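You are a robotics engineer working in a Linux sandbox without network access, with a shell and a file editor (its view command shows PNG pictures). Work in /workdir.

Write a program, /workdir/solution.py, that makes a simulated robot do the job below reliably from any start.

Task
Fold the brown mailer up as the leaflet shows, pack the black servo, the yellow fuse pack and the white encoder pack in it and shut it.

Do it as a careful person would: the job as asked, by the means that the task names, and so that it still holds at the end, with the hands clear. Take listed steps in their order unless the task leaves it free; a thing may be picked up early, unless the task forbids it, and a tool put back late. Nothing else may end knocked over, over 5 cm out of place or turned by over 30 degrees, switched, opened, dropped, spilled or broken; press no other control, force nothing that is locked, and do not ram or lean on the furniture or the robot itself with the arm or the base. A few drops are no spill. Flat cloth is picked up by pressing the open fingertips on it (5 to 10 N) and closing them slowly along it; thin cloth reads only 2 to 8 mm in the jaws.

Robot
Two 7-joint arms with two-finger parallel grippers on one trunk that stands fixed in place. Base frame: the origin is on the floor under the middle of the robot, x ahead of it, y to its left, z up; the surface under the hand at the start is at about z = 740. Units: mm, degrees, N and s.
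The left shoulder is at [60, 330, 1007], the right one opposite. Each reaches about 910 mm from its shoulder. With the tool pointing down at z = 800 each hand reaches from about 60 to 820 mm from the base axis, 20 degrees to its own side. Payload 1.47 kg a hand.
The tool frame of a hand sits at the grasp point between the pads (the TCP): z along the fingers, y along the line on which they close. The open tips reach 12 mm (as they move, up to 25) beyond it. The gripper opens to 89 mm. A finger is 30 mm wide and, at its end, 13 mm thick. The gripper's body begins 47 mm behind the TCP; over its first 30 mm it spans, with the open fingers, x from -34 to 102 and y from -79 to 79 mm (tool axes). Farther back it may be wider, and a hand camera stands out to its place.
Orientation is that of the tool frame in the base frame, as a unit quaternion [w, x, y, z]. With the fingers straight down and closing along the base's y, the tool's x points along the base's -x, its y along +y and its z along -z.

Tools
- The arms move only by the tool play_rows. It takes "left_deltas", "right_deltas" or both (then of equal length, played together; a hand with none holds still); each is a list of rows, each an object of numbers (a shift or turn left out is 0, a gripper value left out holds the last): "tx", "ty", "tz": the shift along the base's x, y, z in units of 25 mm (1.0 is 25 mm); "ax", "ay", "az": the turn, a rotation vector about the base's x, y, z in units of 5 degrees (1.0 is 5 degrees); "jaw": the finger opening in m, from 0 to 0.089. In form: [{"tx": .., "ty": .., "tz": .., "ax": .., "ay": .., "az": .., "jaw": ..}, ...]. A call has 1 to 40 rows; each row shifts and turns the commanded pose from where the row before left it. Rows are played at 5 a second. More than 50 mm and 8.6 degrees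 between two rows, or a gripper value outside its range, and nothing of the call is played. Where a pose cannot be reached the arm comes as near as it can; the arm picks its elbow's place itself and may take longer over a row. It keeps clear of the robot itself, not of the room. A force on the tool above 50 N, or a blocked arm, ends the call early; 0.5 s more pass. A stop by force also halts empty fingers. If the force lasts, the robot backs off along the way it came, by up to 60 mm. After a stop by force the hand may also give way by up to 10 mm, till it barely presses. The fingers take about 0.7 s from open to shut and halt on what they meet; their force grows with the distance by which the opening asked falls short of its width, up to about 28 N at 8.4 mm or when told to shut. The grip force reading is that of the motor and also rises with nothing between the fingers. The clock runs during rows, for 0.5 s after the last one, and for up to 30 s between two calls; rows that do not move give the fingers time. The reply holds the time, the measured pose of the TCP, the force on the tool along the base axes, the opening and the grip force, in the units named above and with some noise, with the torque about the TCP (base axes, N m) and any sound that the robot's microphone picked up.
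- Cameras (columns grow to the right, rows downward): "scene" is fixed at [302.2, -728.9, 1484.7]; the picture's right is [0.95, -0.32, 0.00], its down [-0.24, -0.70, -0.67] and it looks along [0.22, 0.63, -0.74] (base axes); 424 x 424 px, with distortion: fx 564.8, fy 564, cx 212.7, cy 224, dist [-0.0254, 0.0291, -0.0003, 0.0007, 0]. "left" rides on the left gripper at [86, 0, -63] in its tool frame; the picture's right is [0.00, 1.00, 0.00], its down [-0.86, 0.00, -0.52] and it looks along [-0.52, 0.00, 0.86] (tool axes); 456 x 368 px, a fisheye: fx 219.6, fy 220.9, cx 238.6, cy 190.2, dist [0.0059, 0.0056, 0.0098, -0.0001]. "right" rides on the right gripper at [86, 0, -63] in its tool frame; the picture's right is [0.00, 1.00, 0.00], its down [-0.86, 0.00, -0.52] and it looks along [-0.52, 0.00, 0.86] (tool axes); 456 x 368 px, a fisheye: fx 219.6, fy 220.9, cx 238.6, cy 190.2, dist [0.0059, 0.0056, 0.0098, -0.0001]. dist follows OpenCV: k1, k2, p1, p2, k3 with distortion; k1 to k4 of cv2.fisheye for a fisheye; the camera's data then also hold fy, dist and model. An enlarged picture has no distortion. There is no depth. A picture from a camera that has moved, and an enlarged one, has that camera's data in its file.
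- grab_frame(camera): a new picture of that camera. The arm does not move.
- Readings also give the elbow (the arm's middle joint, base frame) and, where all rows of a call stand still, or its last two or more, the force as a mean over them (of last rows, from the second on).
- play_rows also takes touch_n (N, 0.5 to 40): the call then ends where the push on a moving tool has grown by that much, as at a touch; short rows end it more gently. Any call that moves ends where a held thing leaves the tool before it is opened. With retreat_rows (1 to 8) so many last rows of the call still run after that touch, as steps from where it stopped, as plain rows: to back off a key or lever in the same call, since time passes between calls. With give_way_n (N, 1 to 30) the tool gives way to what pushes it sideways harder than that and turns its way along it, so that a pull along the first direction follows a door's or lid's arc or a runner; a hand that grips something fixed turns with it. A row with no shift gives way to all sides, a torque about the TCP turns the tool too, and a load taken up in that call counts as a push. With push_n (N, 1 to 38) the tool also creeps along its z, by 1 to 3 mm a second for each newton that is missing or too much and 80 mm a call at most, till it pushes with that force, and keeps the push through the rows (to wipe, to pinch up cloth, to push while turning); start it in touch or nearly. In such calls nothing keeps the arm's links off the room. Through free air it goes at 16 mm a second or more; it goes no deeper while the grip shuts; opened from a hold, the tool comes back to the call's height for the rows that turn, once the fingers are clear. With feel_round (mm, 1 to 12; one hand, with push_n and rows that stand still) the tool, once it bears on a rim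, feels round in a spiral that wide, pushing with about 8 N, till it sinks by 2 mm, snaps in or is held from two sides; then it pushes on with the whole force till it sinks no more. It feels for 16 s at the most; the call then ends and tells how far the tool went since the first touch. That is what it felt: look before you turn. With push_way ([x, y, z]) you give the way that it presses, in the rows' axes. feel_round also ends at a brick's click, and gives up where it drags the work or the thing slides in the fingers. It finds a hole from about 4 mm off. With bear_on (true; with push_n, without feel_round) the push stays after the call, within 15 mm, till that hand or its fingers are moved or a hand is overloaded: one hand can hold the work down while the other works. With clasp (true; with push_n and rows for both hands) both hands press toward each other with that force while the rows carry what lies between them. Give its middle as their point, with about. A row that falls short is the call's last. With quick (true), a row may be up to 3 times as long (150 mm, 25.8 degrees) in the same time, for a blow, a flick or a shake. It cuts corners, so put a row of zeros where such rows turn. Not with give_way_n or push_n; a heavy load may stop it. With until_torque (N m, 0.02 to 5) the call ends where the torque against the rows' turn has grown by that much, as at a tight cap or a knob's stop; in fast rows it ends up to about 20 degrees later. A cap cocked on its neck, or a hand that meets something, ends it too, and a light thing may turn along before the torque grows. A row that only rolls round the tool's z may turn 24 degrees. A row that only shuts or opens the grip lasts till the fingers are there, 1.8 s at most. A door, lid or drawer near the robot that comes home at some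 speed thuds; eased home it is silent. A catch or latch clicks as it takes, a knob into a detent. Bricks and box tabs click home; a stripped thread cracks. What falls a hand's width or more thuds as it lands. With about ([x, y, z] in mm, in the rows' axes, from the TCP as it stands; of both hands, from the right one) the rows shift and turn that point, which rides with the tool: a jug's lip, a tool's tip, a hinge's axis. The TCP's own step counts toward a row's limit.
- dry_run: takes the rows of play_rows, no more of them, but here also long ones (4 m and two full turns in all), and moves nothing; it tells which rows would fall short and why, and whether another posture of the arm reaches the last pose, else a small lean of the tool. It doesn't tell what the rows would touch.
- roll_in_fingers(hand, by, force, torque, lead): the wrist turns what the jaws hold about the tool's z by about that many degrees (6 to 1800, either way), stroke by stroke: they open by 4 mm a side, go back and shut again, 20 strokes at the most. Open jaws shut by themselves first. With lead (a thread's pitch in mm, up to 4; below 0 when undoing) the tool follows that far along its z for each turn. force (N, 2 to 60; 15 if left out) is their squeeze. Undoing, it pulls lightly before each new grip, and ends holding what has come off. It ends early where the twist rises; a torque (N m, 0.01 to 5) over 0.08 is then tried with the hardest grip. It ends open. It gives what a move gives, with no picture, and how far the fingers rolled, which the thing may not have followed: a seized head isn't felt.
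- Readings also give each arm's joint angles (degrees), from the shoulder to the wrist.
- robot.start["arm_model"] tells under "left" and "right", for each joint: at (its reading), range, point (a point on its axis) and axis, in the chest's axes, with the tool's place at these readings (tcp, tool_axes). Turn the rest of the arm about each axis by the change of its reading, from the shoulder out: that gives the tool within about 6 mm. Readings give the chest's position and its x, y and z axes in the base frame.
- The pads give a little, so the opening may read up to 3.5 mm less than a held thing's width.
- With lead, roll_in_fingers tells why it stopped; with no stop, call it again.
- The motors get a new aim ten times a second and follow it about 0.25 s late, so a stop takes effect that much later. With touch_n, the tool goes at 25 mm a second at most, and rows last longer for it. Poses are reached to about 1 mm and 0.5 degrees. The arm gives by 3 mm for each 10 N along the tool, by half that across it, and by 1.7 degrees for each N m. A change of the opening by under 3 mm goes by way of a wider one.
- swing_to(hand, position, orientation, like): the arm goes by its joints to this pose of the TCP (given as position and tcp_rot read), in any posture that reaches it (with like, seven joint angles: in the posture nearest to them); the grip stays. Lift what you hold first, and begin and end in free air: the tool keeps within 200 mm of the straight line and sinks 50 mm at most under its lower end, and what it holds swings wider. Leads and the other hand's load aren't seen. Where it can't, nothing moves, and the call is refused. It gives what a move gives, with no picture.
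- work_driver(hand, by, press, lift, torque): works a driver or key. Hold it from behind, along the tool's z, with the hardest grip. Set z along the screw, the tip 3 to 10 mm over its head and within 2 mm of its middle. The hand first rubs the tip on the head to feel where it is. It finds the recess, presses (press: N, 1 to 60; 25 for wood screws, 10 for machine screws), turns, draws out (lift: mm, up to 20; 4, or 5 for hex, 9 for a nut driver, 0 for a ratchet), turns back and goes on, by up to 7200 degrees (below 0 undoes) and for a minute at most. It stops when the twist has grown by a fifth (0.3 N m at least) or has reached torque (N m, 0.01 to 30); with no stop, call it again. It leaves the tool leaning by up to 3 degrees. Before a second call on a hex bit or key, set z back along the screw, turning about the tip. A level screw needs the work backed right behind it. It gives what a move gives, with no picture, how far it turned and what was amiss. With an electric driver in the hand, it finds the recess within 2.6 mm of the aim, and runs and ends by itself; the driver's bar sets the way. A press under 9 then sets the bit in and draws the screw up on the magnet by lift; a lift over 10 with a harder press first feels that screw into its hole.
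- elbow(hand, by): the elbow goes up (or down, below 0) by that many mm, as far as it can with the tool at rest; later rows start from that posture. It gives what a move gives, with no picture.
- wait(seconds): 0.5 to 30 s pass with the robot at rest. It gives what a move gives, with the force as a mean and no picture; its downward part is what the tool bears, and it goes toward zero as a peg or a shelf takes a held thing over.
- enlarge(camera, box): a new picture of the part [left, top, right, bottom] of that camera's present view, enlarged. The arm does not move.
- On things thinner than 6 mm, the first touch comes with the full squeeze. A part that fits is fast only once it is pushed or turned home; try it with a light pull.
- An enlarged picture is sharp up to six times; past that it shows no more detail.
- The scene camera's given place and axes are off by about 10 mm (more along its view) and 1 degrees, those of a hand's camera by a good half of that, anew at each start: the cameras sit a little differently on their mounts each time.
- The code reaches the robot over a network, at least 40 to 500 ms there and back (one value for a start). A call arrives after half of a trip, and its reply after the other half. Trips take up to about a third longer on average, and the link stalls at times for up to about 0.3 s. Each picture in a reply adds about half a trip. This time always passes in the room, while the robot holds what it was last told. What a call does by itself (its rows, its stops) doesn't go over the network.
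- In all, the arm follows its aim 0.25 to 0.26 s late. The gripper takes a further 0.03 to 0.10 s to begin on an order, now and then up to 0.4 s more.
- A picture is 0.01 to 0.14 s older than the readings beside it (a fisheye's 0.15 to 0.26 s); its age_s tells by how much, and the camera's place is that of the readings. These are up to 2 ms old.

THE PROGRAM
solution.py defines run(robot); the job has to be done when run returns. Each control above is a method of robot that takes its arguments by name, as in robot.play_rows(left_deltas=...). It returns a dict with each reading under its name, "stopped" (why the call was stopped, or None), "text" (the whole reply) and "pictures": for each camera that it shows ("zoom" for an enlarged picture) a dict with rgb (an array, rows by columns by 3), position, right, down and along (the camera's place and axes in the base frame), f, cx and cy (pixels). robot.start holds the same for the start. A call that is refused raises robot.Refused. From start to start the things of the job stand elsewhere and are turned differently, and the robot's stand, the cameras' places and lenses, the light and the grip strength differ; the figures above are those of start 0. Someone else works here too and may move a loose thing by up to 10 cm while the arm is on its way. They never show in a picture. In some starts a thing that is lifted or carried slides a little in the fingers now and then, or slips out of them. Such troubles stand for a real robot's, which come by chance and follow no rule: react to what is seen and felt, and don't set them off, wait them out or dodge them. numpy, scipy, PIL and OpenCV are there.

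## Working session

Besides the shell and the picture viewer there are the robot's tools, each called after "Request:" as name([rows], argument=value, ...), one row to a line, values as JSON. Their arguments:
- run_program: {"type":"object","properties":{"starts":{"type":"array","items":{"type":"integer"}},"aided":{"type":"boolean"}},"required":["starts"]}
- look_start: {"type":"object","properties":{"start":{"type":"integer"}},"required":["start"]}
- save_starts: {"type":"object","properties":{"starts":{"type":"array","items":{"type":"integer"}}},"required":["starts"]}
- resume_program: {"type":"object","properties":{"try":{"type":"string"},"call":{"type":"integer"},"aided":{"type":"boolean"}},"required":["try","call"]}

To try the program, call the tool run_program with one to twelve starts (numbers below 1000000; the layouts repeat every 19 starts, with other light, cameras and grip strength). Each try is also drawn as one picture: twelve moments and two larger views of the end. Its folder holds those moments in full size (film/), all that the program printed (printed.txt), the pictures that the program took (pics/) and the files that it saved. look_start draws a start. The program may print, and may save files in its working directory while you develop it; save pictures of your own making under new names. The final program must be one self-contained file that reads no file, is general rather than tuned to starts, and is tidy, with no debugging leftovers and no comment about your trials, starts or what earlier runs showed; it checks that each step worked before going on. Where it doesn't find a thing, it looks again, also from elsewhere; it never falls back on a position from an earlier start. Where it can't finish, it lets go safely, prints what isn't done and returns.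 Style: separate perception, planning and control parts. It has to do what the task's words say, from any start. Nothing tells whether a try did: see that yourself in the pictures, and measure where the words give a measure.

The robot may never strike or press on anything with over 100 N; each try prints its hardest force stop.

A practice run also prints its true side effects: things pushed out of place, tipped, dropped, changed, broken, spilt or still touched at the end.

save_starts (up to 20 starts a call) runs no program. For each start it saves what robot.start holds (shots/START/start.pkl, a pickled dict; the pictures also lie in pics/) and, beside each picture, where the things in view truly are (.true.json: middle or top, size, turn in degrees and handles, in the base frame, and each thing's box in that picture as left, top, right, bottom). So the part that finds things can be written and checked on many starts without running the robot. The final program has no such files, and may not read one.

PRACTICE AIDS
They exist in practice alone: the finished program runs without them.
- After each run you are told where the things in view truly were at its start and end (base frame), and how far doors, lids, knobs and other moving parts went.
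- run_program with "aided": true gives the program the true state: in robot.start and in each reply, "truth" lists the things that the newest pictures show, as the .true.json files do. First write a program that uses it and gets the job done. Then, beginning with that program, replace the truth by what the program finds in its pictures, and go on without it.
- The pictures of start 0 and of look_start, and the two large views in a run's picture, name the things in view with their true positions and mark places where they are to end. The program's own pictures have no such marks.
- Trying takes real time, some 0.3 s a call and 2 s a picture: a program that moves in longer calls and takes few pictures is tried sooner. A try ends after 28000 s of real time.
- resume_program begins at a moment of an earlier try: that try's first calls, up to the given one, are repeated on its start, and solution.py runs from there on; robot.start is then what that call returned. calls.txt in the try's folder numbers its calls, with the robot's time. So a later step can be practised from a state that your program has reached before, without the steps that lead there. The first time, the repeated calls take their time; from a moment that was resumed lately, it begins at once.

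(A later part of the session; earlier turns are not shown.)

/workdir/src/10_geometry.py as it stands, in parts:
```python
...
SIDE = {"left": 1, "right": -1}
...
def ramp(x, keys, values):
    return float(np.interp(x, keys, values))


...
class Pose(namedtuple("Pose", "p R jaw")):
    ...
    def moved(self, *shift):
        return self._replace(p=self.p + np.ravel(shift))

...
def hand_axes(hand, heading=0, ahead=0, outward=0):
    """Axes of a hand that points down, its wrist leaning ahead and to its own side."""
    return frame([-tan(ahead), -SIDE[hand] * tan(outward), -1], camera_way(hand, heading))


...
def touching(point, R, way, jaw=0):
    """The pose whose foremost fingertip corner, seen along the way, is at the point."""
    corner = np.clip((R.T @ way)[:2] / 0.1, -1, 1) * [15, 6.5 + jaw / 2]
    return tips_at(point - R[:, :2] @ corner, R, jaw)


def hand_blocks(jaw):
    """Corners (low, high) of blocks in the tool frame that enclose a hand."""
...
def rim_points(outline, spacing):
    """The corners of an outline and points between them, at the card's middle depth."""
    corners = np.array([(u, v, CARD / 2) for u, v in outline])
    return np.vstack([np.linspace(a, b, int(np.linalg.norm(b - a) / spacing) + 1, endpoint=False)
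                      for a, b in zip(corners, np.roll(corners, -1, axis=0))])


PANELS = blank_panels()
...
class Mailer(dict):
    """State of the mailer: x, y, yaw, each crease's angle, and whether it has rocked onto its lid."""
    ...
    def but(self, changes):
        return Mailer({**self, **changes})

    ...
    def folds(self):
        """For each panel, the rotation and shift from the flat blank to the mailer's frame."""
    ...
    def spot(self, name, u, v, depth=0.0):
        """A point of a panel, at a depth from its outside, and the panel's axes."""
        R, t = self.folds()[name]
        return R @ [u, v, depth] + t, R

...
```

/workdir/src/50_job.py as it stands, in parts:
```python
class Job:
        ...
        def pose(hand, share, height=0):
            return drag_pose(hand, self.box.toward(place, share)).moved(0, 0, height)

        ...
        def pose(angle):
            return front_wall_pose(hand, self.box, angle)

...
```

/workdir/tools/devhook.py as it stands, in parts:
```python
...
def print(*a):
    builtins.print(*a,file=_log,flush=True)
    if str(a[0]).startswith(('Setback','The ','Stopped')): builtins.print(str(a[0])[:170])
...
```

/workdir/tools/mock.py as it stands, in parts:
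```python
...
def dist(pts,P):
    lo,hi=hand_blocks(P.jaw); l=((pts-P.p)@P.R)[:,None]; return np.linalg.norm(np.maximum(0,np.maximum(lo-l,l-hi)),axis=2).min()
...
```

View /workdir/tmp/a.png

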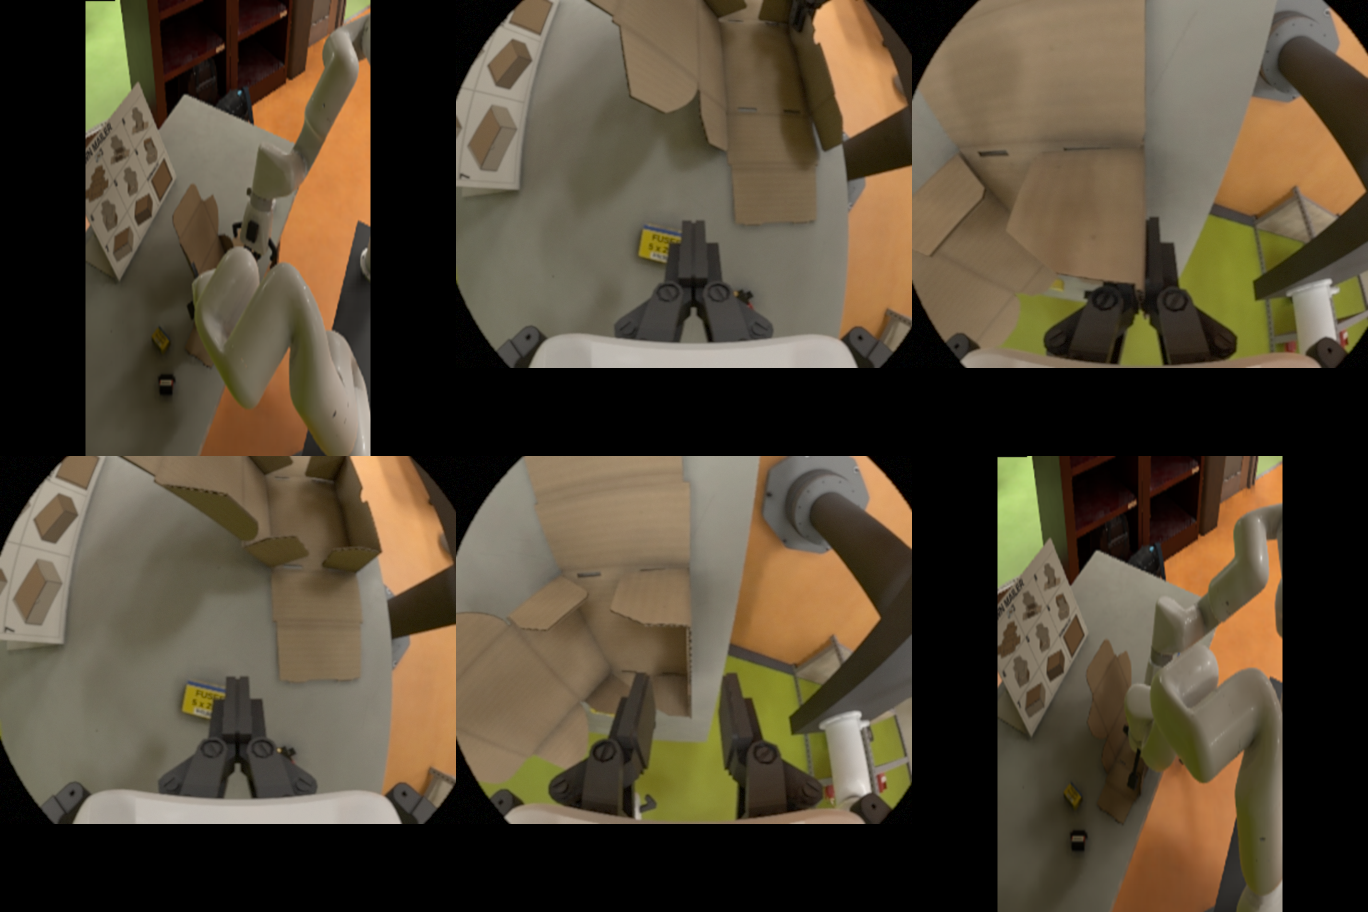

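```bash
cd /workdir; sed -n 215,349p src/30_planning.py; diff <(sed -n '/^def ear_pose/,/^def wing_pose/p' old/src_056/30_planning.py) <(sed -n '/^def ear_pose/,/^def wing_pose/p' src/30_planning.py); sed -n "/## fold the right ears/,/## roll the left/p" runs/057_start27/log.txt | cut -c1-200;  sed -n "/## fold the right ears/,/## roll the left/p" runs/058_start26/log.txt | grep Q;sed -n "/## fold the right ears/,/## roll the left/p" runs/058_start27/log.txt | grep Q
```

```text
def side_press(hand):
    """Fingertips on the outer edge of a side wall, leaning out of the lid wing's way."""
    return touching([32, 81.5 * SIDE[hand], 71.5], hand_axes(hand, 255, 10, 36), -Y * SIDE[hand])


def bending_poses(hand, box):
    """One finger bends the tuck flap in, till flap and lid stand like a roof between the fingers."""
    ahead = max(0, box["lid"] + 2 - ROOF)
    lid, tuck, hinge = box["lid"] + 1 - ahead, box["tuck flap"], box.spot("lid", 119, 0, CARD / 2)[0]
    keys = [0, 16, 60, 90]
    lids, tucks = [lid, lid, lid + (ROOF - lid) / 4, ROOF], [tuck - 16, tuck, 90, TUCK_IN]
    return [tuck_push(hand, box, ramp(k, keys, lids), ramp(k, keys, tucks)).turned(turn(-Y, ahead), hinge)
            for k in np.linspace(0, 90, 16)]


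def lowering_poses(hand, box):
    """Lowers that roof till the tuck flap's edge is inside the front wall."""
    lids = np.linspace(max(ROOF, box["lid"] + 2), 159 - box["back wall"], 8)
    return [astride(hand, *lid_points(box, lid, TUCK_IN)) for lid in lids]


def pressing_poses(hand, box):
    """The front finger leaves the tuck flap and the other presses the lid home."""
    front, back = lid_points(box, 159 - box["back wall"], TUCK_IN)
    free = np.array([-68, 0, 80.0])
    poses = [astride(hand, front + (free - front) * k, back) for k in (0.25, 0.5, 0.75, 1)]
    for level in (169, 174, 178):
        back = lid_points(box, level - box["back wall"], TUCK_IN)[1]
        poses.append(astride(hand, np.array([-68, 0, back[2]]), back))
    return poses


# ---- Packing

Slot = namedtuple("Slot", "u v lengthwise lean")
SLOTS = {"black servo": Slot(3, -38, False, 8), "yellow fuse pack": Slot(27, 28, True, 15),
         "white encoder pack": Slot(-20, 28, True, 0)}
Grasp = namedtuple("Grasp", "pose lengthwise width lean height")


def grasps(hand, thing, lengthwise, leans):
    """Grasps from above, in the base frame; the wrist leans toward the camera's side."""
    width = thing.size[0 if lengthwise else 1]
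    for lean in leans:
        height = max(5.0, thing.size[2] - 25) + 15 * abs(sin(lean))
        for half_turn in (0, 180):
            yaw = wrap(thing.yaw + 90 * lengthwise, 180) + half_turn
            R = turn(Z, yaw) @ hand_axes(hand, 0, -lean)
            yield Grasp(tips_at(thing.foot + Z * height, R, width), lengthwise, width, lean, height)


def parking_pose(hand, name, spot, grasp):
    """In the base frame: sets a thing down so turned that it is easily taken for packing."""
    heading = 30 if grasp.lengthwise == SLOTS[name].lengthwise else 120
    R = turn(Z, heading * SIDE[hand]) @ hand_axes(hand, 0, -grasp.lean)
    return tips_at([*spot, TABLE_Z + grasp.height], R, grasp.width)


def slot_pose(hand, slot, grasp):
    """Sets a thing down on its inner edge, so that the finger's link clears the side wall."""
    tilt = 11 * np.sign(slot.v)
    point = [slot.u, slot.v, CARD + grasp.height + grasp.width / 2 * abs(sin(tilt))]
    return tips_at(point, turn(X, tilt) @ hand_axes(hand, 0, -grasp.lean), grasp.width)


def clearance(poses, box, things=()):
    """How near a hand at these base-frame poses comes to the mailer's raised parts and to things."""
    points = np.vstack([PANEL_POINTS[name] @ R.T + t for name, (R, t) in box.placed().items()]
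                       + [thing.rim for thing in things])
    points, least = points[points[:, 2] > TABLE_Z + 5], np.inf
    for pose in poses:
        low, high = hand_blocks(89 if pose.jaw is None else pose.jaw)
        local = ((points - pose.p) @ pose.R)[:, None]
        outside = np.maximum(0, np.maximum(low - local, local - high))
        least = np.linalg.norm(outside, axis=2).min(initial=least)
    return least


# ---- Where the mailer is worked on

OVERHANG = 24
HANDY_X = 470
FLAT = np.vstack(list(PANEL_POINTS.values()))
ELBOW_ROOM = np.array([(u, v, 0) for s in (1, -1) for u, v in
                       [(u, 250 * s) for u in (-50, -25, 0, 25)] + [(60, 200 * s)]
                       + [(u, v * s) for u in (20, 100) for v in (120, 170)]], float)
HOOK_ROOM = np.array([(250, -v, 0) for v in range(80, 240, 30)], float)


def on_table(box, points):
    return (points @ box.axes.T + box.origin)[:, :2]


def swept_points(start, at_edge, at_back, at_work):
    """Points of the table over which the blank or a low hand will pass."""
    swept = [on_table(at_back, HOOK_ROOM), on_table(at_work, ELBOW_ROOM)]
    for first, last, points in ((start, at_edge, FLAT), (at_edge, at_back, FLAT),
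                                (at_back, at_work, FLAT[FLAT[:, 0] < 60])):
        swept += [on_table(first.toward(last, share), points) for share in np.linspace(0, 1, 8)]
    return np.vstack(swept)


def in_the_way(x, y, swept, margin=48):
    return np.hypot(*(swept - [x, y]).T).min() < margin


Places = namedtuple("Places", "at_edge at_back at_work swept")


def choose_places(start, table, things):
    """Where the front wall is raised, where the back wall, and where the box is finished."""
    plans = []
    for y_edge, y in itertools.product(range(-100, 41, 20), range(-40, 41, 20)):
        edge, far = table.edge_at(y_edge), table.far
        if y_edge > ramp(edge, [230, 380], [-70, 45]) or y_edge < ramp(edge, [280, 380], [-100, -40]):
            continue
        at_edge = Mailer(x=edge + 119 - OVERHANG, y=y_edge, yaw=table.edge_yaw)
        at_work = Mailer(x=max(min(HANDY_X, far - 230), edge + 80), y=y, yaw=0)
        at_back = at_work.but({"x": max(min(at_work["x"], far - 305), at_edge["x"])})
        swept = swept_points(start, at_edge, at_back, at_work)
        blocking = sum(in_the_way(thing.x, thing.y, swept) for thing in things)
        plans.append((blocking * 100 + abs(y + 10) + abs(y - y_edge) / 2, len(plans),
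                      Places(at_edge, at_back, at_work, swept)))
    return min(plans)[2]


def parking_spots(hand, thing, others, places, table):
    """Free places on the hand's side of the table, the handiest first."""
    handy = places.at_work.origin[:2] + [90, 300 * SIDE[hand]]
    spots = [handy + shift for shift in itertools.product(range(-200, 121, 20), range(-120, 161, 20))]
    spots = [spot for spot in spots if not in_the_way(*spot, places.swept, 65) and table.holds(spot, 50)
             and all(np.hypot(*(spot - other.foot[:2])) > 105 for other in others)]
    return sorted(spots, key=lambda spot: np.hypot(*(spot - handy))
                  + 0.3 * np.hypot(*(spot - thing.foot[:2])))
4,5c4,5
<         keys, u = [0, 45, 90, 165], 80
<         tilts = [90, 75, 50, 35], [-22, -32, -27, -20], [35, 35, 25, 15]
---
>         keys, u, slack = [0, 45, 90, 165], ramp(angle, [0, 45], [84, 80]), 72 - box["back wall"]
>         tilts = [90, 75, 50, 35], [slack - 16, slack / 2 - 29, -27, -20], [37, 36, 25, 15]
## fold the right ears in t332
   swing right [-2, -18, 4, 133, 1, 65, 92] [11, -18, -7, 133, -2, 65, -92] 4.7s
  v20 t344 ag0.97 (474.0,-21.9,0.3) Lfe=-12 Rfe=-12 bw=72 fw=85 | err [ 0.2  1.3 -0.3] 
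  v21 t353 ag0.95 (474.6,-22.3,-0.1) Lfe=-12 Rfe=-12 bw=70 fw=88 | err [ 0.3  1.2 -0.4] 
   swing right [-125, 26, 134, 132, -20, 68, -102] [6, -18, -2, 133, -1, 65, -92] 4.1s
  v22 t406 ag0.90 (474.4,-22.3,-0.1) Lfe=-12 Rfe=92 Rbe=94 bw=59 fw=87 | err [ 0.5  1.1 -0.3] 
   Q l 9:22 -3:12 4:17 135:144 29:47 14:43 82:92 r -131:26 -19:33 -18:157 128:160 -19:90 -22:68 -165:91
## fold the left ears in t406
   swing right [8, -18, -5, 133, -2, 65, -92] [-3, -18, 5, 133, 2, 65, 91] 4.8s
   swing left [2, -17, 1, 133, 1, 65, 92] [10, -18, -6, 133, -2, 65, -92] 4.8s
  v23 t425 ag0.93 (473.1,-21.9,-0.0) Lfe=-12 Rfe=92 Rbe=94 bw=59 fw=86 | err [-0.8  1.5 -0.2] 
  v24 t434 ag0.93 (472.9,-22.2,-0.5) Lfe=-12 Rfe=92 Rbe=94 bw=59 fw=88 | err [-1.3  1.7 -0.4] 
   ! t442 ['stopped in row 5 (left hand): the force on the tool passed its limit at 50 N (the readings are from after the stop); the commanded pose is now the measured one'] 
Setback while trying to fold the left ears in: stopped in row 5 (left hand): the force on the tool passed its limit at 50 N (the readings are from after the stop); the commanded pose is now the measur
   swing left [28, -19, -22, 133, -8, 66, -92] [5, -18, -1, 133, -1, 65, -147] 2.2s
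   swing right [-2, -18, 5, 133, 2, 65, 92] [6, -18, -3, 133, -1, 65, -146] 5.8s
  v25 t464 ag0.98 (474.1,-23.2,-0.0) Lfe=-12 Rfe=92 Rbe=94 bw=70 fw=87 | err [-0.1  1.5  0. ] 
   swing right [9, -17, -5, 132, -2, 65, -161] [-4, -18, 6, 133, 2, 65, 90] 6.1s
   swing left [9, -18, -6, 133, -2, 64, -162] [6, -18, -3, 133, -1, 65, -93] 2.5s
  v26 t482 ag0.94 (472.9,-23.3,-0.3) Lfe=-12 Rfe=92 Rbe=94 bw=70 fw=86 | err [-1.4  1.4 -0.1] Lbe-6
  v27 t492 ag0.89 (472.1,-23.8,-0.7) Lfe=-12 Rfe=92 Rbe=94 bw=69 fw=88 | err [-1.5  1.3 -0.4] Lbe-6
   swing left [97, 58, -118, 128, 48, 89, -162] [10, -18, -6, 132, -2, 65, -93] 4.1s
  v28 t542 ag0.93 (472.0,-23.8,-0.5) Lfe=94 Lbe=92 Rfe=92 Rbe=94 bw=61 fw=87 | err [-1.   1.3 -0.2] 
   Q l 1:130 -26:75 -117:12 125:149 -8:124 26:88 -175:92 r -3:18 -26:9 -5:18 132:146 -1:51 17:71 -161:91
## roll the left side in t542
   Q l 6:17 4:19 5:17 123:136 26:39 16:46 82:90 r -106:30 -31:36 -10:130 112:146 -2:69 -12:71 -160:92
   Q l -40:39 -17:37 -6:62 102:147 -14:53 -7:64 -151:91 r -3:12 -17:16 -4:17 132:136 -1:38 20:64 -89:91
   Q l 8:20 -1:13 4:17 133:142 28:45 15:44 82:90 r -2:126 -17:79 -118:5 123:152 -1:123 37:94 -174:91
   Q l -129:41 -20:34 -6:150 114:155 -17:60 -14:67 -150:91 r -1:18 -17:10 -7:16 132:146 -2:49 16:65 -88:92
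```

```bash
cd /workdir; cat > tools/t_ear.py <<'E'
exec(open('/workdir/tools/ds.py').read())
DENSE={n:rim_points(p.outline,3) for n,p in PANELS.items()}
def clr(pose,box,names):
    F=box.folds(); pts=np.vstack([DENSE[n]@F[n][0].T+F[n][1] for n in names])
    low,high=hand_blocks(pose.jaw or 0); local=((pts-pose.p)@pose.R)[:,None]
    d=np.maximum(low-local,local-high); dist=np.linalg.norm(np.maximum(d,0),axis=2)+np.minimum(d.max(axis=2),0)
    return dist.min(), int(dist.min(axis=0).argmin())
def lowest(pose):
    low,high=hand_blocks(pose.jaw or 0)
    return min((pose.p+pose.R@np.array(c))[2] for l,h in zip(low,high) for c in itertools.product(*zip(l,h)))
def old(hand,box,end,angle):
    name=f"{hand} back ear"; keys=[0,45,90,165]; tilts=[90,75,50,35],[-22,-32,-27,-20],[35,35,25,15]
    point,axes=box.but({name:angle}).spot(name,80,125*SIDE[hand])
    return touching(point,hand_axes(hand,*(ramp(angle,keys,t) for t in tilts)),axes[:,2])
if __name__=='__main__':
  for bw in (58,70):
    for nm,f in (('old',old),('new',ear_pose)):
        box=Mailer({'back wall':bw,'front wall':88,'left front ear':-12})
        st=f('left',box,'back',0).moved(14,0,0)
        ap=[st.moved(0,55*k,45*k) for k in np.linspace(1,0,12)]
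        print(bw,nm,'approach ear',min(clr(p,box,['left back ear']) for p in ap),'wing',min(clr(p,box,['left lid wing','lid']) for p in ap),'low %.0f'%lowest(st))
        print('    sweep wing',[(a,'%.0f/%d'%clr(f('left',box,'back',a),box,['left lid wing','lid'])) for a in range(0,170,15)])
        print('    sweep ear ',[(a,'%.0f/%d'%clr(f('left',box,'back',a),box.but({'left back ear':a}),['left back ear'])) for a in range(0,170,15)])
E
python3 tools/t_ear.py
```

```text
58 old approach ear (np.float64(-0.7899486198497527), 0) wing (np.float64(24.442138286789792), 8) low 6
    sweep wing [(0, '31/8'), (15, '31/7'), (30, '34/7'), (45, '43/7'), (60, '53/7'), (75, '50/5'), (90, '45/5'), (105, '41/5'), (120, '34/4'), (135, '31/4'), (150, '44/4'), (165, '38/4')]
    sweep ear  [(0, '-2/4'), (15, '-3/4'), (30, '-3/4'), (45, '-1/0'), (60, '2/4'), (75, '4/4'), (90, '7/4'), (105, '9/4'), (120, '10/4'), (135, '8/4'), (150, '4/4'), (165, '7/4')]
58 new approach ear (np.float64(4.445019165507614), 1) wing (np.float64(23.612476240342783), 11) low 6
    sweep wing [(0, '28/8'), (15, '25/8'), (30, '22/7'), (45, '26/7'), (60, '41/7'), (75, '50/5'), (90, '45/5'), (105, '41/5'), (120, '34/4'), (135, '31/4'), (150, '44/4'), (165, '38/4')]
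    sweep ear  [(0, '-3/0'), (15, '-2/0'), (30, '-1/0'), (45, '1/0'), (60, '2/4'), (75, '5/4'), (90, '7/4'), (105, '9/4'), (120, '10/4'), (135, '8/4'), (150, '4/4'), (165, '7/4')]
70 old approach ear (np.float64(1.7989221888348972), 0) wing (np.float64(23.422200964240503), 8) low 8
    sweep wing [(0, '23/8'), (15, '27/8'), (30, '20/7'), (45, '23/7'), (60, '29/7'), (75, '43/7'), (90, '42/7'), (105, '39/5'), (120, '33/5'), (135, '36/4'), (150, '42/4'), (165, '34/4')]
    sweep ear  [(0, '-3/0'), (15, '-3/0'), (30, '-2/0'), (45, '-0/0'), (60, '2/0'), (75, '5/4'), (90, '7/4'), (105, '9/4'), (120, '11/4'), (135, '2/4'), (150, '5/4'), (165, '8/4')]
70 new approach ear (np.float64(5.269450874022654), 1) wing (np.float64(22.027354133597083), 11) low 10
    sweep wing [(0, '27/8'), (15, '22/8'), (30, '22/7'), (45, '17/7'), (60, '24/7'), (75, '41/7'), (90, '42/7'), (105, '39/5'), (120, '33/5'), (135, '36/4'), (150, '42/4'), (165, '34/4')]
    sweep ear  [(0, '-3/0'), (15, '-2/0'), (30, '-1/0'), (45, '1/0'), (60, '3/0'), (75, '5/4'), (90, '7/4'), (105, '9/4'), (120, '11/4'), (135, '2/4'), (150, '5/4'), (165, '8/4')]
```

```bash
cd /workdir; cat > tmp/t1.py <<'E'
__name__='x'
exec(open('/workdir/tools/t_ear.py').read())
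for bw in (58,70):
  for nm,f in (('old',old),('new',ear_pose)):
    box=Mailer({'back wall':bw,'front wall':88,'left front ear':-12})
    for d in (0,10,20,30):
        print(bw,nm,d,' '.join('%3.0f/%d'%clr(f('left',box,'back',a),box.but({'back wall':bw+d}),['left lid wing']) for a in range(0,130,10)))
E
python3 tmp/t1.py
```

```text
58 old 0  31/8  34/7  31/7  34/7  40/7  46/7  53/7  52/5  49/5  45/5  42/5  39/4  36/4
58 old 10  23/8  23/8  28/7  20/7  20/7  24/7  30/7  37/7  41/5  37/5  33/5  31/5  28/5
58 old 20  25/11  20/8  15/8  19/8  14/7   4/7   7/7  16/7  20/7  19/7  15/7  18/7  16/9
58 old 30   6/11  18/11  17/8   9/8   6/8   8/7  -3/7  -4/7  -1/7   1/7  -5/7   1/7  -4/9
58 new 0  28/8  24/8  28/8  22/7  22/7  29/7  41/7  51/5  48/5  45/5  42/5  39/4  36/4
58 new 10  15/11  25/8  18/8  20/8  14/7   9/7  19/7  31/7  40/7  37/5  33/5  31/5  28/5
58 new 20  -5/11  11/11  22/8  13/8  11/8   7/7  -2/7  10/7  17/7  19/7  15/7  18/7  16/9
58 new 30  -2/11  -9/11   5/11  17/8   7/8   0/8   0/7  -5/7  -3/7   1/7  -5/7   1/7  -4/9
70 old 0  23/8  24/8  28/7  20/7  20/7  22/7  29/7  38/7  46/7  42/7  41/7  38/5  35/5
70 old 10  26/8  20/8  16/8  20/8  13/7   2/7   6/7  19/7  25/7  20/7  17/7  20/7  18/9
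70 old 20   7/11  19/11  16/8   9/8   8/8   8/7  -4/7  -1/7   2/7   2/7  -3/7   2/9  -4/9
70 old 30 -11/11  -1/11   9/11  13/8   5/8  -4/8  -1/8  -4/7  -6/8  -6/7  -5/7 -11/9 -15/9
70 new 0  27/8  23/8  24/8  22/7  15/7  16/7  24/7  35/7  45/7  42/7  41/7  38/5  35/5
70 new 10  14/11  25/8  18/8  15/8  17/7   3/7   1/7  17/7  24/7  20/7  17/7  20/7  18/9
70 new 20  -5/11   8/11  21/11  13/8   4/8   7/8  -2/7  -3/7   1/7   2/7  -3/7   2/9  -4/9
70 new 30  -2/11 -12/11  -0/11  12/11   8/8  -1/8  -3/8  -3/8  -7/8  -6/7  -5/7 -11/9 -15/9
```

```bash
cd /workdir; for d in runs/056_* runs/057_* runs/058_*; do echo -n "$(basename $d) "; sed -n "/## roll the left/,/## pack the black/p" $d/log.txt | grep '^  v\|heard' | awk '/heard/{printf "[%s %s] ", $2, $4; next} {e=""; for(i=1;i<=NF;i++){if($i~/^[LR](wt|iw|ow)[+-]/)e=e $i}; printf "%s%s ", $2, e}'; echo; done | cut -c1-220; grep -n " 5[3-7][0-9]\.[0-9] s" runs/058_start35/calls.txt | cut -d: -f2 | tr '\n' ';'
```

```text
056_start10 t464 t472 [t505 click,] t511 t518 t524 [t559 click,] t564 
056_start11 t446 t453 [t484 click,] t489 t496 t504 [t536 click,] t541 
056_start15 t392 t400 [t436 click,] t442 t451 t458 [t496 click,] t502 
056_start16 t457 t466 [t500 click,] t505 t513 t520 [t556 click,] t562 
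056_start18 t540 t550 [t591 click,] t598 t608 t616 [t656 click,] t663 
056_start2 t368 t375 [t407 click,] t412 t420 t425 [t459 click,] t464 
056_start3 t567 t575 [t610 click,] t616 t625 t631 [t668 click,] t674 
056_start4 t407 t415 [t448 click,] t453 t460 t466 [t499 click,] t504 
056_start5 t419 t426 [t457 click,] t462Lwt+4Liw-4 t469Lwt+4Liw-4 t475Lwt+4Liw-4 [t507 click,] t512Lwt+4 
056_start6 t420 t430 [t466 click,] t471 t479 t485 [t520 click,] t526 
056_start7 t446 t456 [t494 click,] t500 t509 t516 [t552 click,] t558Rwt+5Riw-5 
056_start8 t395 t404 [t438 click,] t443 t452 t458 [t497 click,] t502 
057_start19 t498 t506 [t541 click,] t547 t556 t562 [t598 click,] t603 
057_start20 t384 t393 [t429 click,] t435 t443 t450 [t487 click,] t493Rwt+5Riw-5 
057_start25 t416 t424 [t457 click,] t462Lwt+4 t470Lwt+4 t476Lwt+4 [t509 click,] t514Lwt+4Rwt+5Riw-5 
057_start27 t559 t569 [t610 click,] t617Lwt+5Liw-5 t627Lwt+5Liw-5 t636Lwt+5Liw-5 [t673 click,] t686Lwt+5 
057_start28 t358 t366 [t399 click,] t404Lwt+6Liw-5 t412Lwt+6Liw-5 t418Lwt+6Liw-5 [t452 click,] t458Lwt+6Rwt+4Riw-4 
057_start3 t460 t469 [t505 click,] t511 t520 t526 [t564 click,] t569 
057_start30 t517 t526 [t566 click,] t572Lwt+5Liw-5 t582Lwt+5Liw-5 t590Lwt+5Liw-5 [t630 click,] t636Lwt+5 
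057_start31 t427 t435 [t469 click,] t474Lwt+5Liw-4 t482Lwt+5Liw-4 t488Lwt+5Liw-4 [t522 click,] t528Lwt+5 
057_start32 t357 t364 [t396 click,] t401Lwt+5Liw-5 t408Lwt+5Liw-5 t414Lwt+5Liw-5 [t445 click,] t450Lwt+5 
057_start33 t468 t474 [t505 click,] t514 t521 t526 [t558 click,] t563 
057_start36 t493 t502 [t539 click,] t546 t555 t563 [t602 click,] t608 
057_start7 t428 t437 [t474 click,] t481 t491 t498 [t538 click,] t544 
058_start20 t399 t407 [t443 click,] t449 t457 t464 [t503 click,] t509 
058_start21 t350 t357 [t390 click,] t396 t404 t409 [t444 click,] t450 
058_start23 t398 t406 [t440 click,] t447 t455 t462 [t496 click,] t502 
058_start26 t395 t403 t444 t460Low+47Lwt+42Liw+37 t480Low+47Lwt+42Liw+37 t490Low+45Lwt+39Liw+32 
058_start27 t465 t474 [t515 click,] t522 t532 t540 [t582 click,] t589Rwt+5Riw-4 
058_start30 t498 t506 [t545 click,] t551 t560 t568 [t606 click,] t612 
058_start31 t423 t431 [t464 click,] t469Lwt+5Liw-5 t477Lwt+5Liw-5 t483Lwt+5Liw-5 [t515 click,] t520Lwt+5 
058_start33 t451 t458 [t491 click,] t496 t504 t510 [t542 click,] t547 
058_start35 t521 t530 t576Lwt+16Liw-12 t584Lwt+16Liw-12 t594Lwt+16Liw-12 t601Lwt+16Liw-12 t621Lwt+16Liw-12 t631Lwt+16Liw-12 t639Lwt+16Liw-12 t659Lwt+15 t669Lwt+15Liw-11 t676Lwt+15Liw-10 
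058_start36 t468 t477 [t517 click,] t523Lwt+5Liw-5 t533Lwt+5Liw-5 t540Lwt+5Liw-5 [t580 click,] t586Lwt+5 
221 530.2 s grab_frame;222 530.9 s grab_frame;223 533.5 s play_rows;224 535.4 s play_rows;225 538.3 s play_rows;226 540.0 s play_rows;227 544.5 s play_rows;228 546.4 s play_rows;229 550.4 s play_rows;230 552.2 s play_rows;231 553.7 s play_rows;232 555.6 s play_rows;233 557.2 s play_rows;234 558.5 s play_rows;235 560.4 s play_rows;236 562.7 s play_rows;237 564.1 s play_rows;238 565.7 s play_rows;239 569.3 s play_rows;240 570.6 s play_rows;241 572.3 s play_rows;242 573.8 s play_rows;243 575.5 s play_rows;244 575.9 s grab_frame;245 576.5 s grab_frame;246 579.9 s play_rows;
```

```bash
cd /workdir; grep -n "^def \|^class \|    def " src/20_perception.py; sed -n '/^class Eyes/,$p' src/20_perception.py
```

```text
7:def soft(values, middle, width):
12:def sample(image, pixels):
17:def fill(mask, pixels):
21:def climb(score, start, steps):
34:class Table(namedtuple("Table", "edge slope far left right")):
37:    def edge_at(self, y):
41:    def edge_yaw(self):
44:    def holds(self, spots, margin=0):
50:class View:
56:    def __init__(self, hand, picture, poses):
67:    def mount(self, correction):
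71:    def project(self, points):
78:    def rays(self, pixels):
85:    def on_level(self, pixels, height=0):
90:    def hits_hand(self, rays, pose):
97:    def prepare(self, correction, white, table):
99:        def enlarged(mask):
116:    def coarse(self, pixels):
122:class Outlines:
125:    def __init__(self, points):
130:    def placed(self, box):
134:    def drawn(self, pixels, shape):
148:def cover(views, points):
154:class Silhouette:
157:    def __init__(self, view, box, reach):
167:        def at(image, steps):
190:    def misses(self, outer, inner):
194:    def tally(self):
199:def refine(views, box, leeway, mounts=None):
204:    def changed(by):
211:    def misses(by):
229:def agreement(views, box):
235:def search(views, box, reach, degrees):
239:    def score(place):
254:def scan(views, box, creases):
270:class Evidence:
273:    def __init__(self, view, name, box):
288:    def shaped(self, image, how, millimetres):
292:    def colour(self, light):
307:    def score(self, place, size):
309:        def pixels(*sides):
312:        def hull(margin):
331:    def outline(self, place, size):
333:        def along(margin):
341:    def printed(self, place, size):
347:    def spots(self):
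349:        def blurred(image, millimetres):
365:    def matches(self, sizes):
368:            def score(place):
379:def area_in_box(view, box, name):
390:    def shaped(image, how, size):
404:class Eyes:
410:    def __init__(self, robot, arms):
416:    def views(self, hands):
421:    def prepared(self, views):
426:    def from_above(self, views, image):
433:    def find_blank(self, views):
449:    def calibrate(self, views, box):
458:    def find_table(self, views, box):
459:        def grey(view):
462:        def bound(profile, start, way, least):
473:        def along_edge(line):
489:    def track(self, box, loose):
491:        def fitted(start):
511:    def find_thing(self, name, views, box):
523:    def is_packed(self, name, box):
class Eyes:
    """Takes pictures with the hand cameras and finds the table, the mailer and the things."""

    GROUND = np.dstack(np.meshgrid(np.arange(180, 1050, 3.0), np.arange(-750, 751, 3.0), indexing="ij")
                       + (np.full((290, 501), TABLE_Z),))

    def __init__(self, robot, arms):
        self.robot, self.arms = robot, arms
        self.mounts = {hand: np.zeros(6) for hand in HANDS}
        self.whites = {hand: np.zeros(2) for hand in HANDS}
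        self.table = None

    def views(self, hands):
        poses = {hand: self.arms.pose(hand) for hand in HANDS}
        return self.prepared([View(hand, self.robot.grab_frame(camera=hand)["pictures"][hand], poses)
                              for hand in hands])

    def prepared(self, views):
        for view in views:
            view.prepare(self.mounts[view.hand], self.whites[view.hand], self.table)
        return views

    def from_above(self, views, image):
        """A map of the table's level: the mean of what the views see there, or NaN."""
        pixels = [view.project(self.GROUND) for view in views]
        seen = [sample(view.usable, p) > 0.9 for view, p in zip(views, pixels)]
        total = sum(sample(image(view), p) * s for view, p, s in zip(views, pixels, seen))
        return np.where(sum(seen) > 0, total / np.maximum(sum(seen), 1), np.nan)

    def find_blank(self, views):
        """Takes the table's grey as white, then finds the flat blank as the largest piece of card."""
        ahead = (np.abs(self.GROUND[..., 0] - 570) < 120) & (np.abs(self.GROUND[..., 1]) < 450)
        for view in views:
            self.whites[view.hand] = [np.nanpercentile(self.from_above([view], lambda v: v.tints[k])[ahead], 30)
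                                      for k in range(2)]
        self.table = None
        card = self.from_above(self.prepared(views), lambda view: view.card) > 0.2
        count, _, stats, middles = cv2.connectedComponentsWithStats(cv2.erode(np.uint8(card), np.ones((9, 9))))
        if count < 2:
            raise Setback("the blank isn't to be seen")
        column, row = middles[1 + stats[1:, cv2.CC_STAT_AREA].argmax()].astype(int)
        x, y, _ = self.GROUND[row, column]
        box = search(views, Mailer(x=x - 45, y=y, yaw=0), 80, 70)[0]
        return refine(views, box, {"x": 20, "y": 20, "yaw": 10})

    def calibrate(self, views, box):
        """Finds how the cameras sit, from the blank as seen with the hands turned two ways."""
        for _ in range(2):
            box = refine(views, box, {"x": 20, "y": 20, "yaw": 10}, self.mounts)
        self.table = self.find_table(self.prepared(views), box)
        if min(agreement([view], box) for view in self.prepared(views)) < 0.6:
            raise Setback("the pictures of the blank don't agree")
        return box

    def find_table(self, views, box):
        def grey(view):
            return np.minimum(soft(-np.abs(view.red), -0.11, 0.04), soft(-view.yellow, -0.4, 0.1))

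        def bound(profile, start, way, least):
            profile = median_filter(profile, 51, mode="nearest")[start::way]
            return start + way * np.append(np.flatnonzero(profile < least), len(profile) - 1)[0]

        xs, ys = self.GROUND[:, 0, 0], self.GROUND[0, :, 1]
        blank = RIMS.drawn((RIMS.placed(box)[:, 1::-1] - [ys[0], xs[0]]) / 3, self.GROUND.shape[:2])
        free = cv2.dilate(blank, np.ones((7, 7))) == 0
        over = np.where(free, self.from_above([view for view in views if view.place[2] < 1030], grey), np.nan)
        rise = np.nan_to_num(np.roll(over, -2, axis=0) - np.roll(over, 2, axis=0))
        rise[xs > box["x"]] = 0

        def along_edge(line):
            rows = (line[0] + ys * tan(line[1]) - xs[0]) / 3
            return float(sample(rise, np.dstack([np.arange(len(ys)), rows])).sum())

        lines = itertools.product(np.arange(xs[0], box["x"], 3), range(-6, 7))
        strength, (edge, angle) = climb(along_edge, max(lines, key=along_edge), [2, 0.5])
        if strength < 60:
            raise Setback("the table's edge isn't to be seen")
        top = np.where(free, self.from_above(views, grey), np.nan)
        seen, row = ~np.isnan(top), int((box["x"] - xs[0]) / 3)
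        band, strip = (xs > edge + 30) & (xs < edge + 330), np.abs(ys) < 150
        across = (np.nansum(top[band], axis=0) + 10) / (seen[band].sum(0) + 10)
        ahead = (np.nansum(top[:, strip], axis=1) + 25) / (seen[:, strip].sum(1) + 25)
        sides = [ys[bound(across, len(ys) // 2, way, 0.1)] for way in (1, -1)]
        return Table(edge, tan(angle), xs[bound(ahead, row + 80, 1, 0.7)] - 50, *sides)

    def track(self, box, loose):
        """The mailer's state now, given what is expected and which creases may be far from it."""
        def fitted(start):
            start = scan(views, start, loose * min(len(loose), 2))
            leeway = {"x": 10, "y": 10, "yaw": 5}
            leeway.update({crease: 1.5 for crease in SPRINGY if start[crease]})
            leeway.update({crease: 8 for crease in loose if crease != "rocked"})
            found = refine(views, start, leeway)
            return agreement(views, found), found

        views = self.views(HANDS)
        share, found = fitted(box)
        if share < 0.75:
            starts = [box]
            if "rocked" in loose and box["back wall"] > 0:
                starts.append(box.but({"rocked": 1 - box["rocked"]}))
            fits = [fitted(other) for start in starts for other in search(views, start, 120, 30)]
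            share, found = max([(share + 0.05, found)] + fits, key=lambda fit: fit[0])
        if share < 0.5:
            raise Setback("the mailer isn't to be made out")
        return found.but({crease: box[crease] for crease in SMALL_FLAPS if crease not in loose})

    def find_thing(self, name, views, box):
        """The thing on the table, as the nearest view that shows it well has it, or None."""
        a, b, c = BODIES[name]
        matches, evidence = [], [Evidence(view, name, box) for view in views]
        for sizes, doubt in (([(a, b, c)], 0), ([(a, c, b), (b, c, a)], 0.15)):
            matches += [(merit - doubt - np.linalg.norm(thing.foot - seen.view.place) / 1000, thing)
                        for seen in evidence for merit, thing in seen.matches(sizes)
                        if merit - doubt > (0.88 if name == "black servo" else 0.58)]
            if matches and (len(views) > 1 or max(matches)[0] > 0.85):
                break
        return max(matches)[1] if matches else None

    def is_packed(self, name, box):
        return max(area_in_box(view, box, name) for view in self.views(HANDS)) > 700
```

```bash
cd /workdir; sed -n 119,268p src/20_perception.py
```

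```text
# ---- Fitting the mailer's model to pictures

class Outlines:
    """Points of all panels, so that they can be placed and drawn in one go."""

    def __init__(self, points):
        self.points = np.vstack(points)
        self.panel = np.repeat(range(len(points)), list(map(len, points)))
        self.breaks = np.cumsum(list(map(len, points)))[:-1]

    def placed(self, box):
        R, t = map(np.array, zip(*box.placed().values()))
        return np.einsum("nij,nj->ni", R[self.panel], self.points) + t[self.panel]

    def drawn(self, pixels, shape):
        mask = np.zeros(shape, np.uint8)
        for polygon in np.split(pixels, self.breaks):
            fill(mask, polygon)
        return mask


RIMS = Outlines([rim_points(panel.outline, 25) for panel in PANELS.values()])
EDGES = [Outlines([outline_points(panel.outline, 7)[0] + shift(outline_points(panel.outline, 7)[1])
                   for panel in PANELS.values()])
         for shift in (lambda n: -Z * CARD / 2, lambda n: Z * CARD / 2,
                       lambda n: np.cross(n, Z) - Z * CARD / 2)]


def cover(views, points):
    """How much of what looks like card the mailer covers, with its rims at these points."""
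    return sum(float(view.coarse_card[RIMS.drawn(view.coarse(view.project(points)),
                                                 view.coarse_card.shape) > 0].sum()) for view in views)


class Silhouette:
    """Points of the mailer's outline in one view, each matched with a nearby edge of card."""

    def __init__(self, view, box, reach):
        self.view = view
        points = [edges.placed(box) for edges in EDGES]
        outer, inner, beside = map(view.project, points)
        normal = unit((beside - outer)[:, ::-1] * [1, -1] + 1e-9)
        index, normal = np.tile(np.arange(len(outer)), 2), np.vstack([normal, -normal])
        face = ((inner - outer)[index] * normal).sum(1) > 0
        pixel = np.where(face[:, None], inner[index], outer[index])
        scale = np.hypot(1, view.focal[0] / np.linalg.norm(points[0] - view.place, axis=1))[index]

        def at(image, steps):
            return sample(image, pixel[:, None] + (normal * scale[:, None])[:, None]
                          * np.reshape(steps, (1, -1, 1)))

        covered = RIMS.drawn(view.project(RIMS.placed(box)), view.light.shape)
        keep = (at(covered, [1.5, 3]).max(1) < 0.5) & (at(view.usable, [-2, 3]).min(1) > 0.5)
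        if not keep.any():
            keep[0] = True
        self.index, self.face = index[keep], face[keep]
        pixel, normal, scale = pixel[keep], normal[keep], scale[keep]
        steps = np.arange(-reach - 2, reach + 2.1, 0.5)
        red = at(np.clip(view.red, -0.1, 0.3), steps)
        means = sum(red[:, k:len(steps) - 3 + k] for k in range(4)) / 4
        drop = (means[:, :-5] - means[:, 5:]) * (at(view.usable, steps[8:]) > 0.5)
        merit = np.maximum(drop, 0) * np.exp(-(steps[4:-4] / reach) ** 2 / 2)
        peak = merit * (np.abs(steps[4:-4] - steps[4:-4][merit.argmax(1), None]) < 1.1)
        peak = np.maximum(peak - 0.7 * merit.max(1, keepdims=True), 0) + 1e-12
        self.offset = peak @ steps[4:-4] / peak.sum(1)
        self.on_table = at(view.on_table, [3])[:, 0] > 0.5
        over_floor = ~self.on_table & (at(view.red, steps).max(1) > 0.35)
        self.weight = np.clip((drop.max(1) - 0.03) / 0.06, 0, 1) * ~over_floor
        self.target, self.gauge = pixel + normal * (self.offset * scale)[:, None], normal / scale[:, None]

    def misses(self, outer, inner):
        points = np.where(self.face[:, None], inner[self.index], outer[self.index])
        return ((self.view.project(points) - self.target) * self.gauge).sum(1)

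    def tally(self):
        """How many points should show against the table, and how many of them do."""
        return self.on_table.sum(), (self.on_table & (self.weight > 0.4) & (np.abs(self.offset) < 1.8)).sum()


def refine(views, box, leeway, mounts=None):
    """Fits the values named in leeway, and the cameras' mounts if given, to the edges of card."""
    sigma = np.array([*leeway.values()] + ([6] * 3 + [0.7] * 3) * 2 * bool(mounts))
    change = np.zeros(len(sigma))

    def changed(by):
        if mounts:
            mounts.update(zip(HANDS, by[len(leeway):].reshape(2, 6)))
            for view in views:
                view.mount(mounts[view.hand])
        return box.but({key: box[key] + float(value) for key, value in zip(leeway, by)})

    def misses(by):
        state = changed(by)
        faces = [edges.placed(state) for edges in EDGES[:2]]
        return np.concatenate([outline.misses(*faces) for outline in outlines])

    for reach in (10, 10, 7, 5, 4, 3):
        outlines = [Silhouette(view, changed(change), reach) for view in views]
        weight = np.concatenate([outline.weight for outline in outlines]) / 3
        miss, step = misses(change), np.zeros(len(sigma))
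        slopes = np.column_stack([(misses(change + d) - miss) / 0.1 for d in np.eye(len(sigma)) * 0.1])
        for _ in range(5):
            weighted = slopes.T * weight / (1 + ((miss + slopes @ step) * 4 / reach) ** 2)
            step = -np.linalg.solve(weighted @ slopes + np.diag(sigma ** -2.0),
                                    weighted @ miss + change / sigma ** 2)
        change += step
    return changed(change)


def agreement(views, box):
    """The share of the mailer's outline that the pictures bear out."""
    due, found = np.sum([Silhouette(view, box, 4).tally() for view in views], axis=0)
    return found / (due + 5)


def search(views, box, reach, degrees):
    """The few places around the given one at which the mailer covers most card."""
    rims = (RIMS.placed(box) - box.origin) @ box.axes

    def score(place):
        return cover(views, rims @ turn(Z, place[2]).T + [*place[:2], TABLE_Z])

    shifts = np.arange(-reach, reach + 1, 20)
    places = [(box["x"] + x, box["y"] + y, box["yaw"] + yaw) for x in shifts for y in shifts
              for yaw in range(-degrees, degrees + 1, 10)]
    found = sorted(climb(score, place, [10, 10, 5]) for place in sorted(places, key=score)[-8:])
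    boxes = []
    for _, place in reversed(found):
        other = box.but(dict(zip(("x", "y", "yaw"), place)))
        if not any(other.near(known, 8, 4) for known in boxes):
            boxes.append(other)
    return boxes[:3]


def scan(views, box, creases):
    """Tries each of the creases through its range; a change has to be borne out clearly."""
    for crease in creases:
        angles = {"front wall": (0, 111), "back wall": (0, 101), "lid": (0, 111)}.get(crease, (-15, 121))
        choices = [box] + [box.but({crease: angle}) for angle in range(*angles, 5)]
        if crease == "rocked":
            choices = [box, box.but({crease: 1 - box[crease]})]
        scores = [cover(views, RIMS.placed(choice)) - 0.25 * abs(choice[crease] - box[crease])
                  for choice in choices]
        if max(scores) > scores[0] + 6:
            box = choices[int(np.argmax(scores))]
    return box


# ---- The things to pack
```

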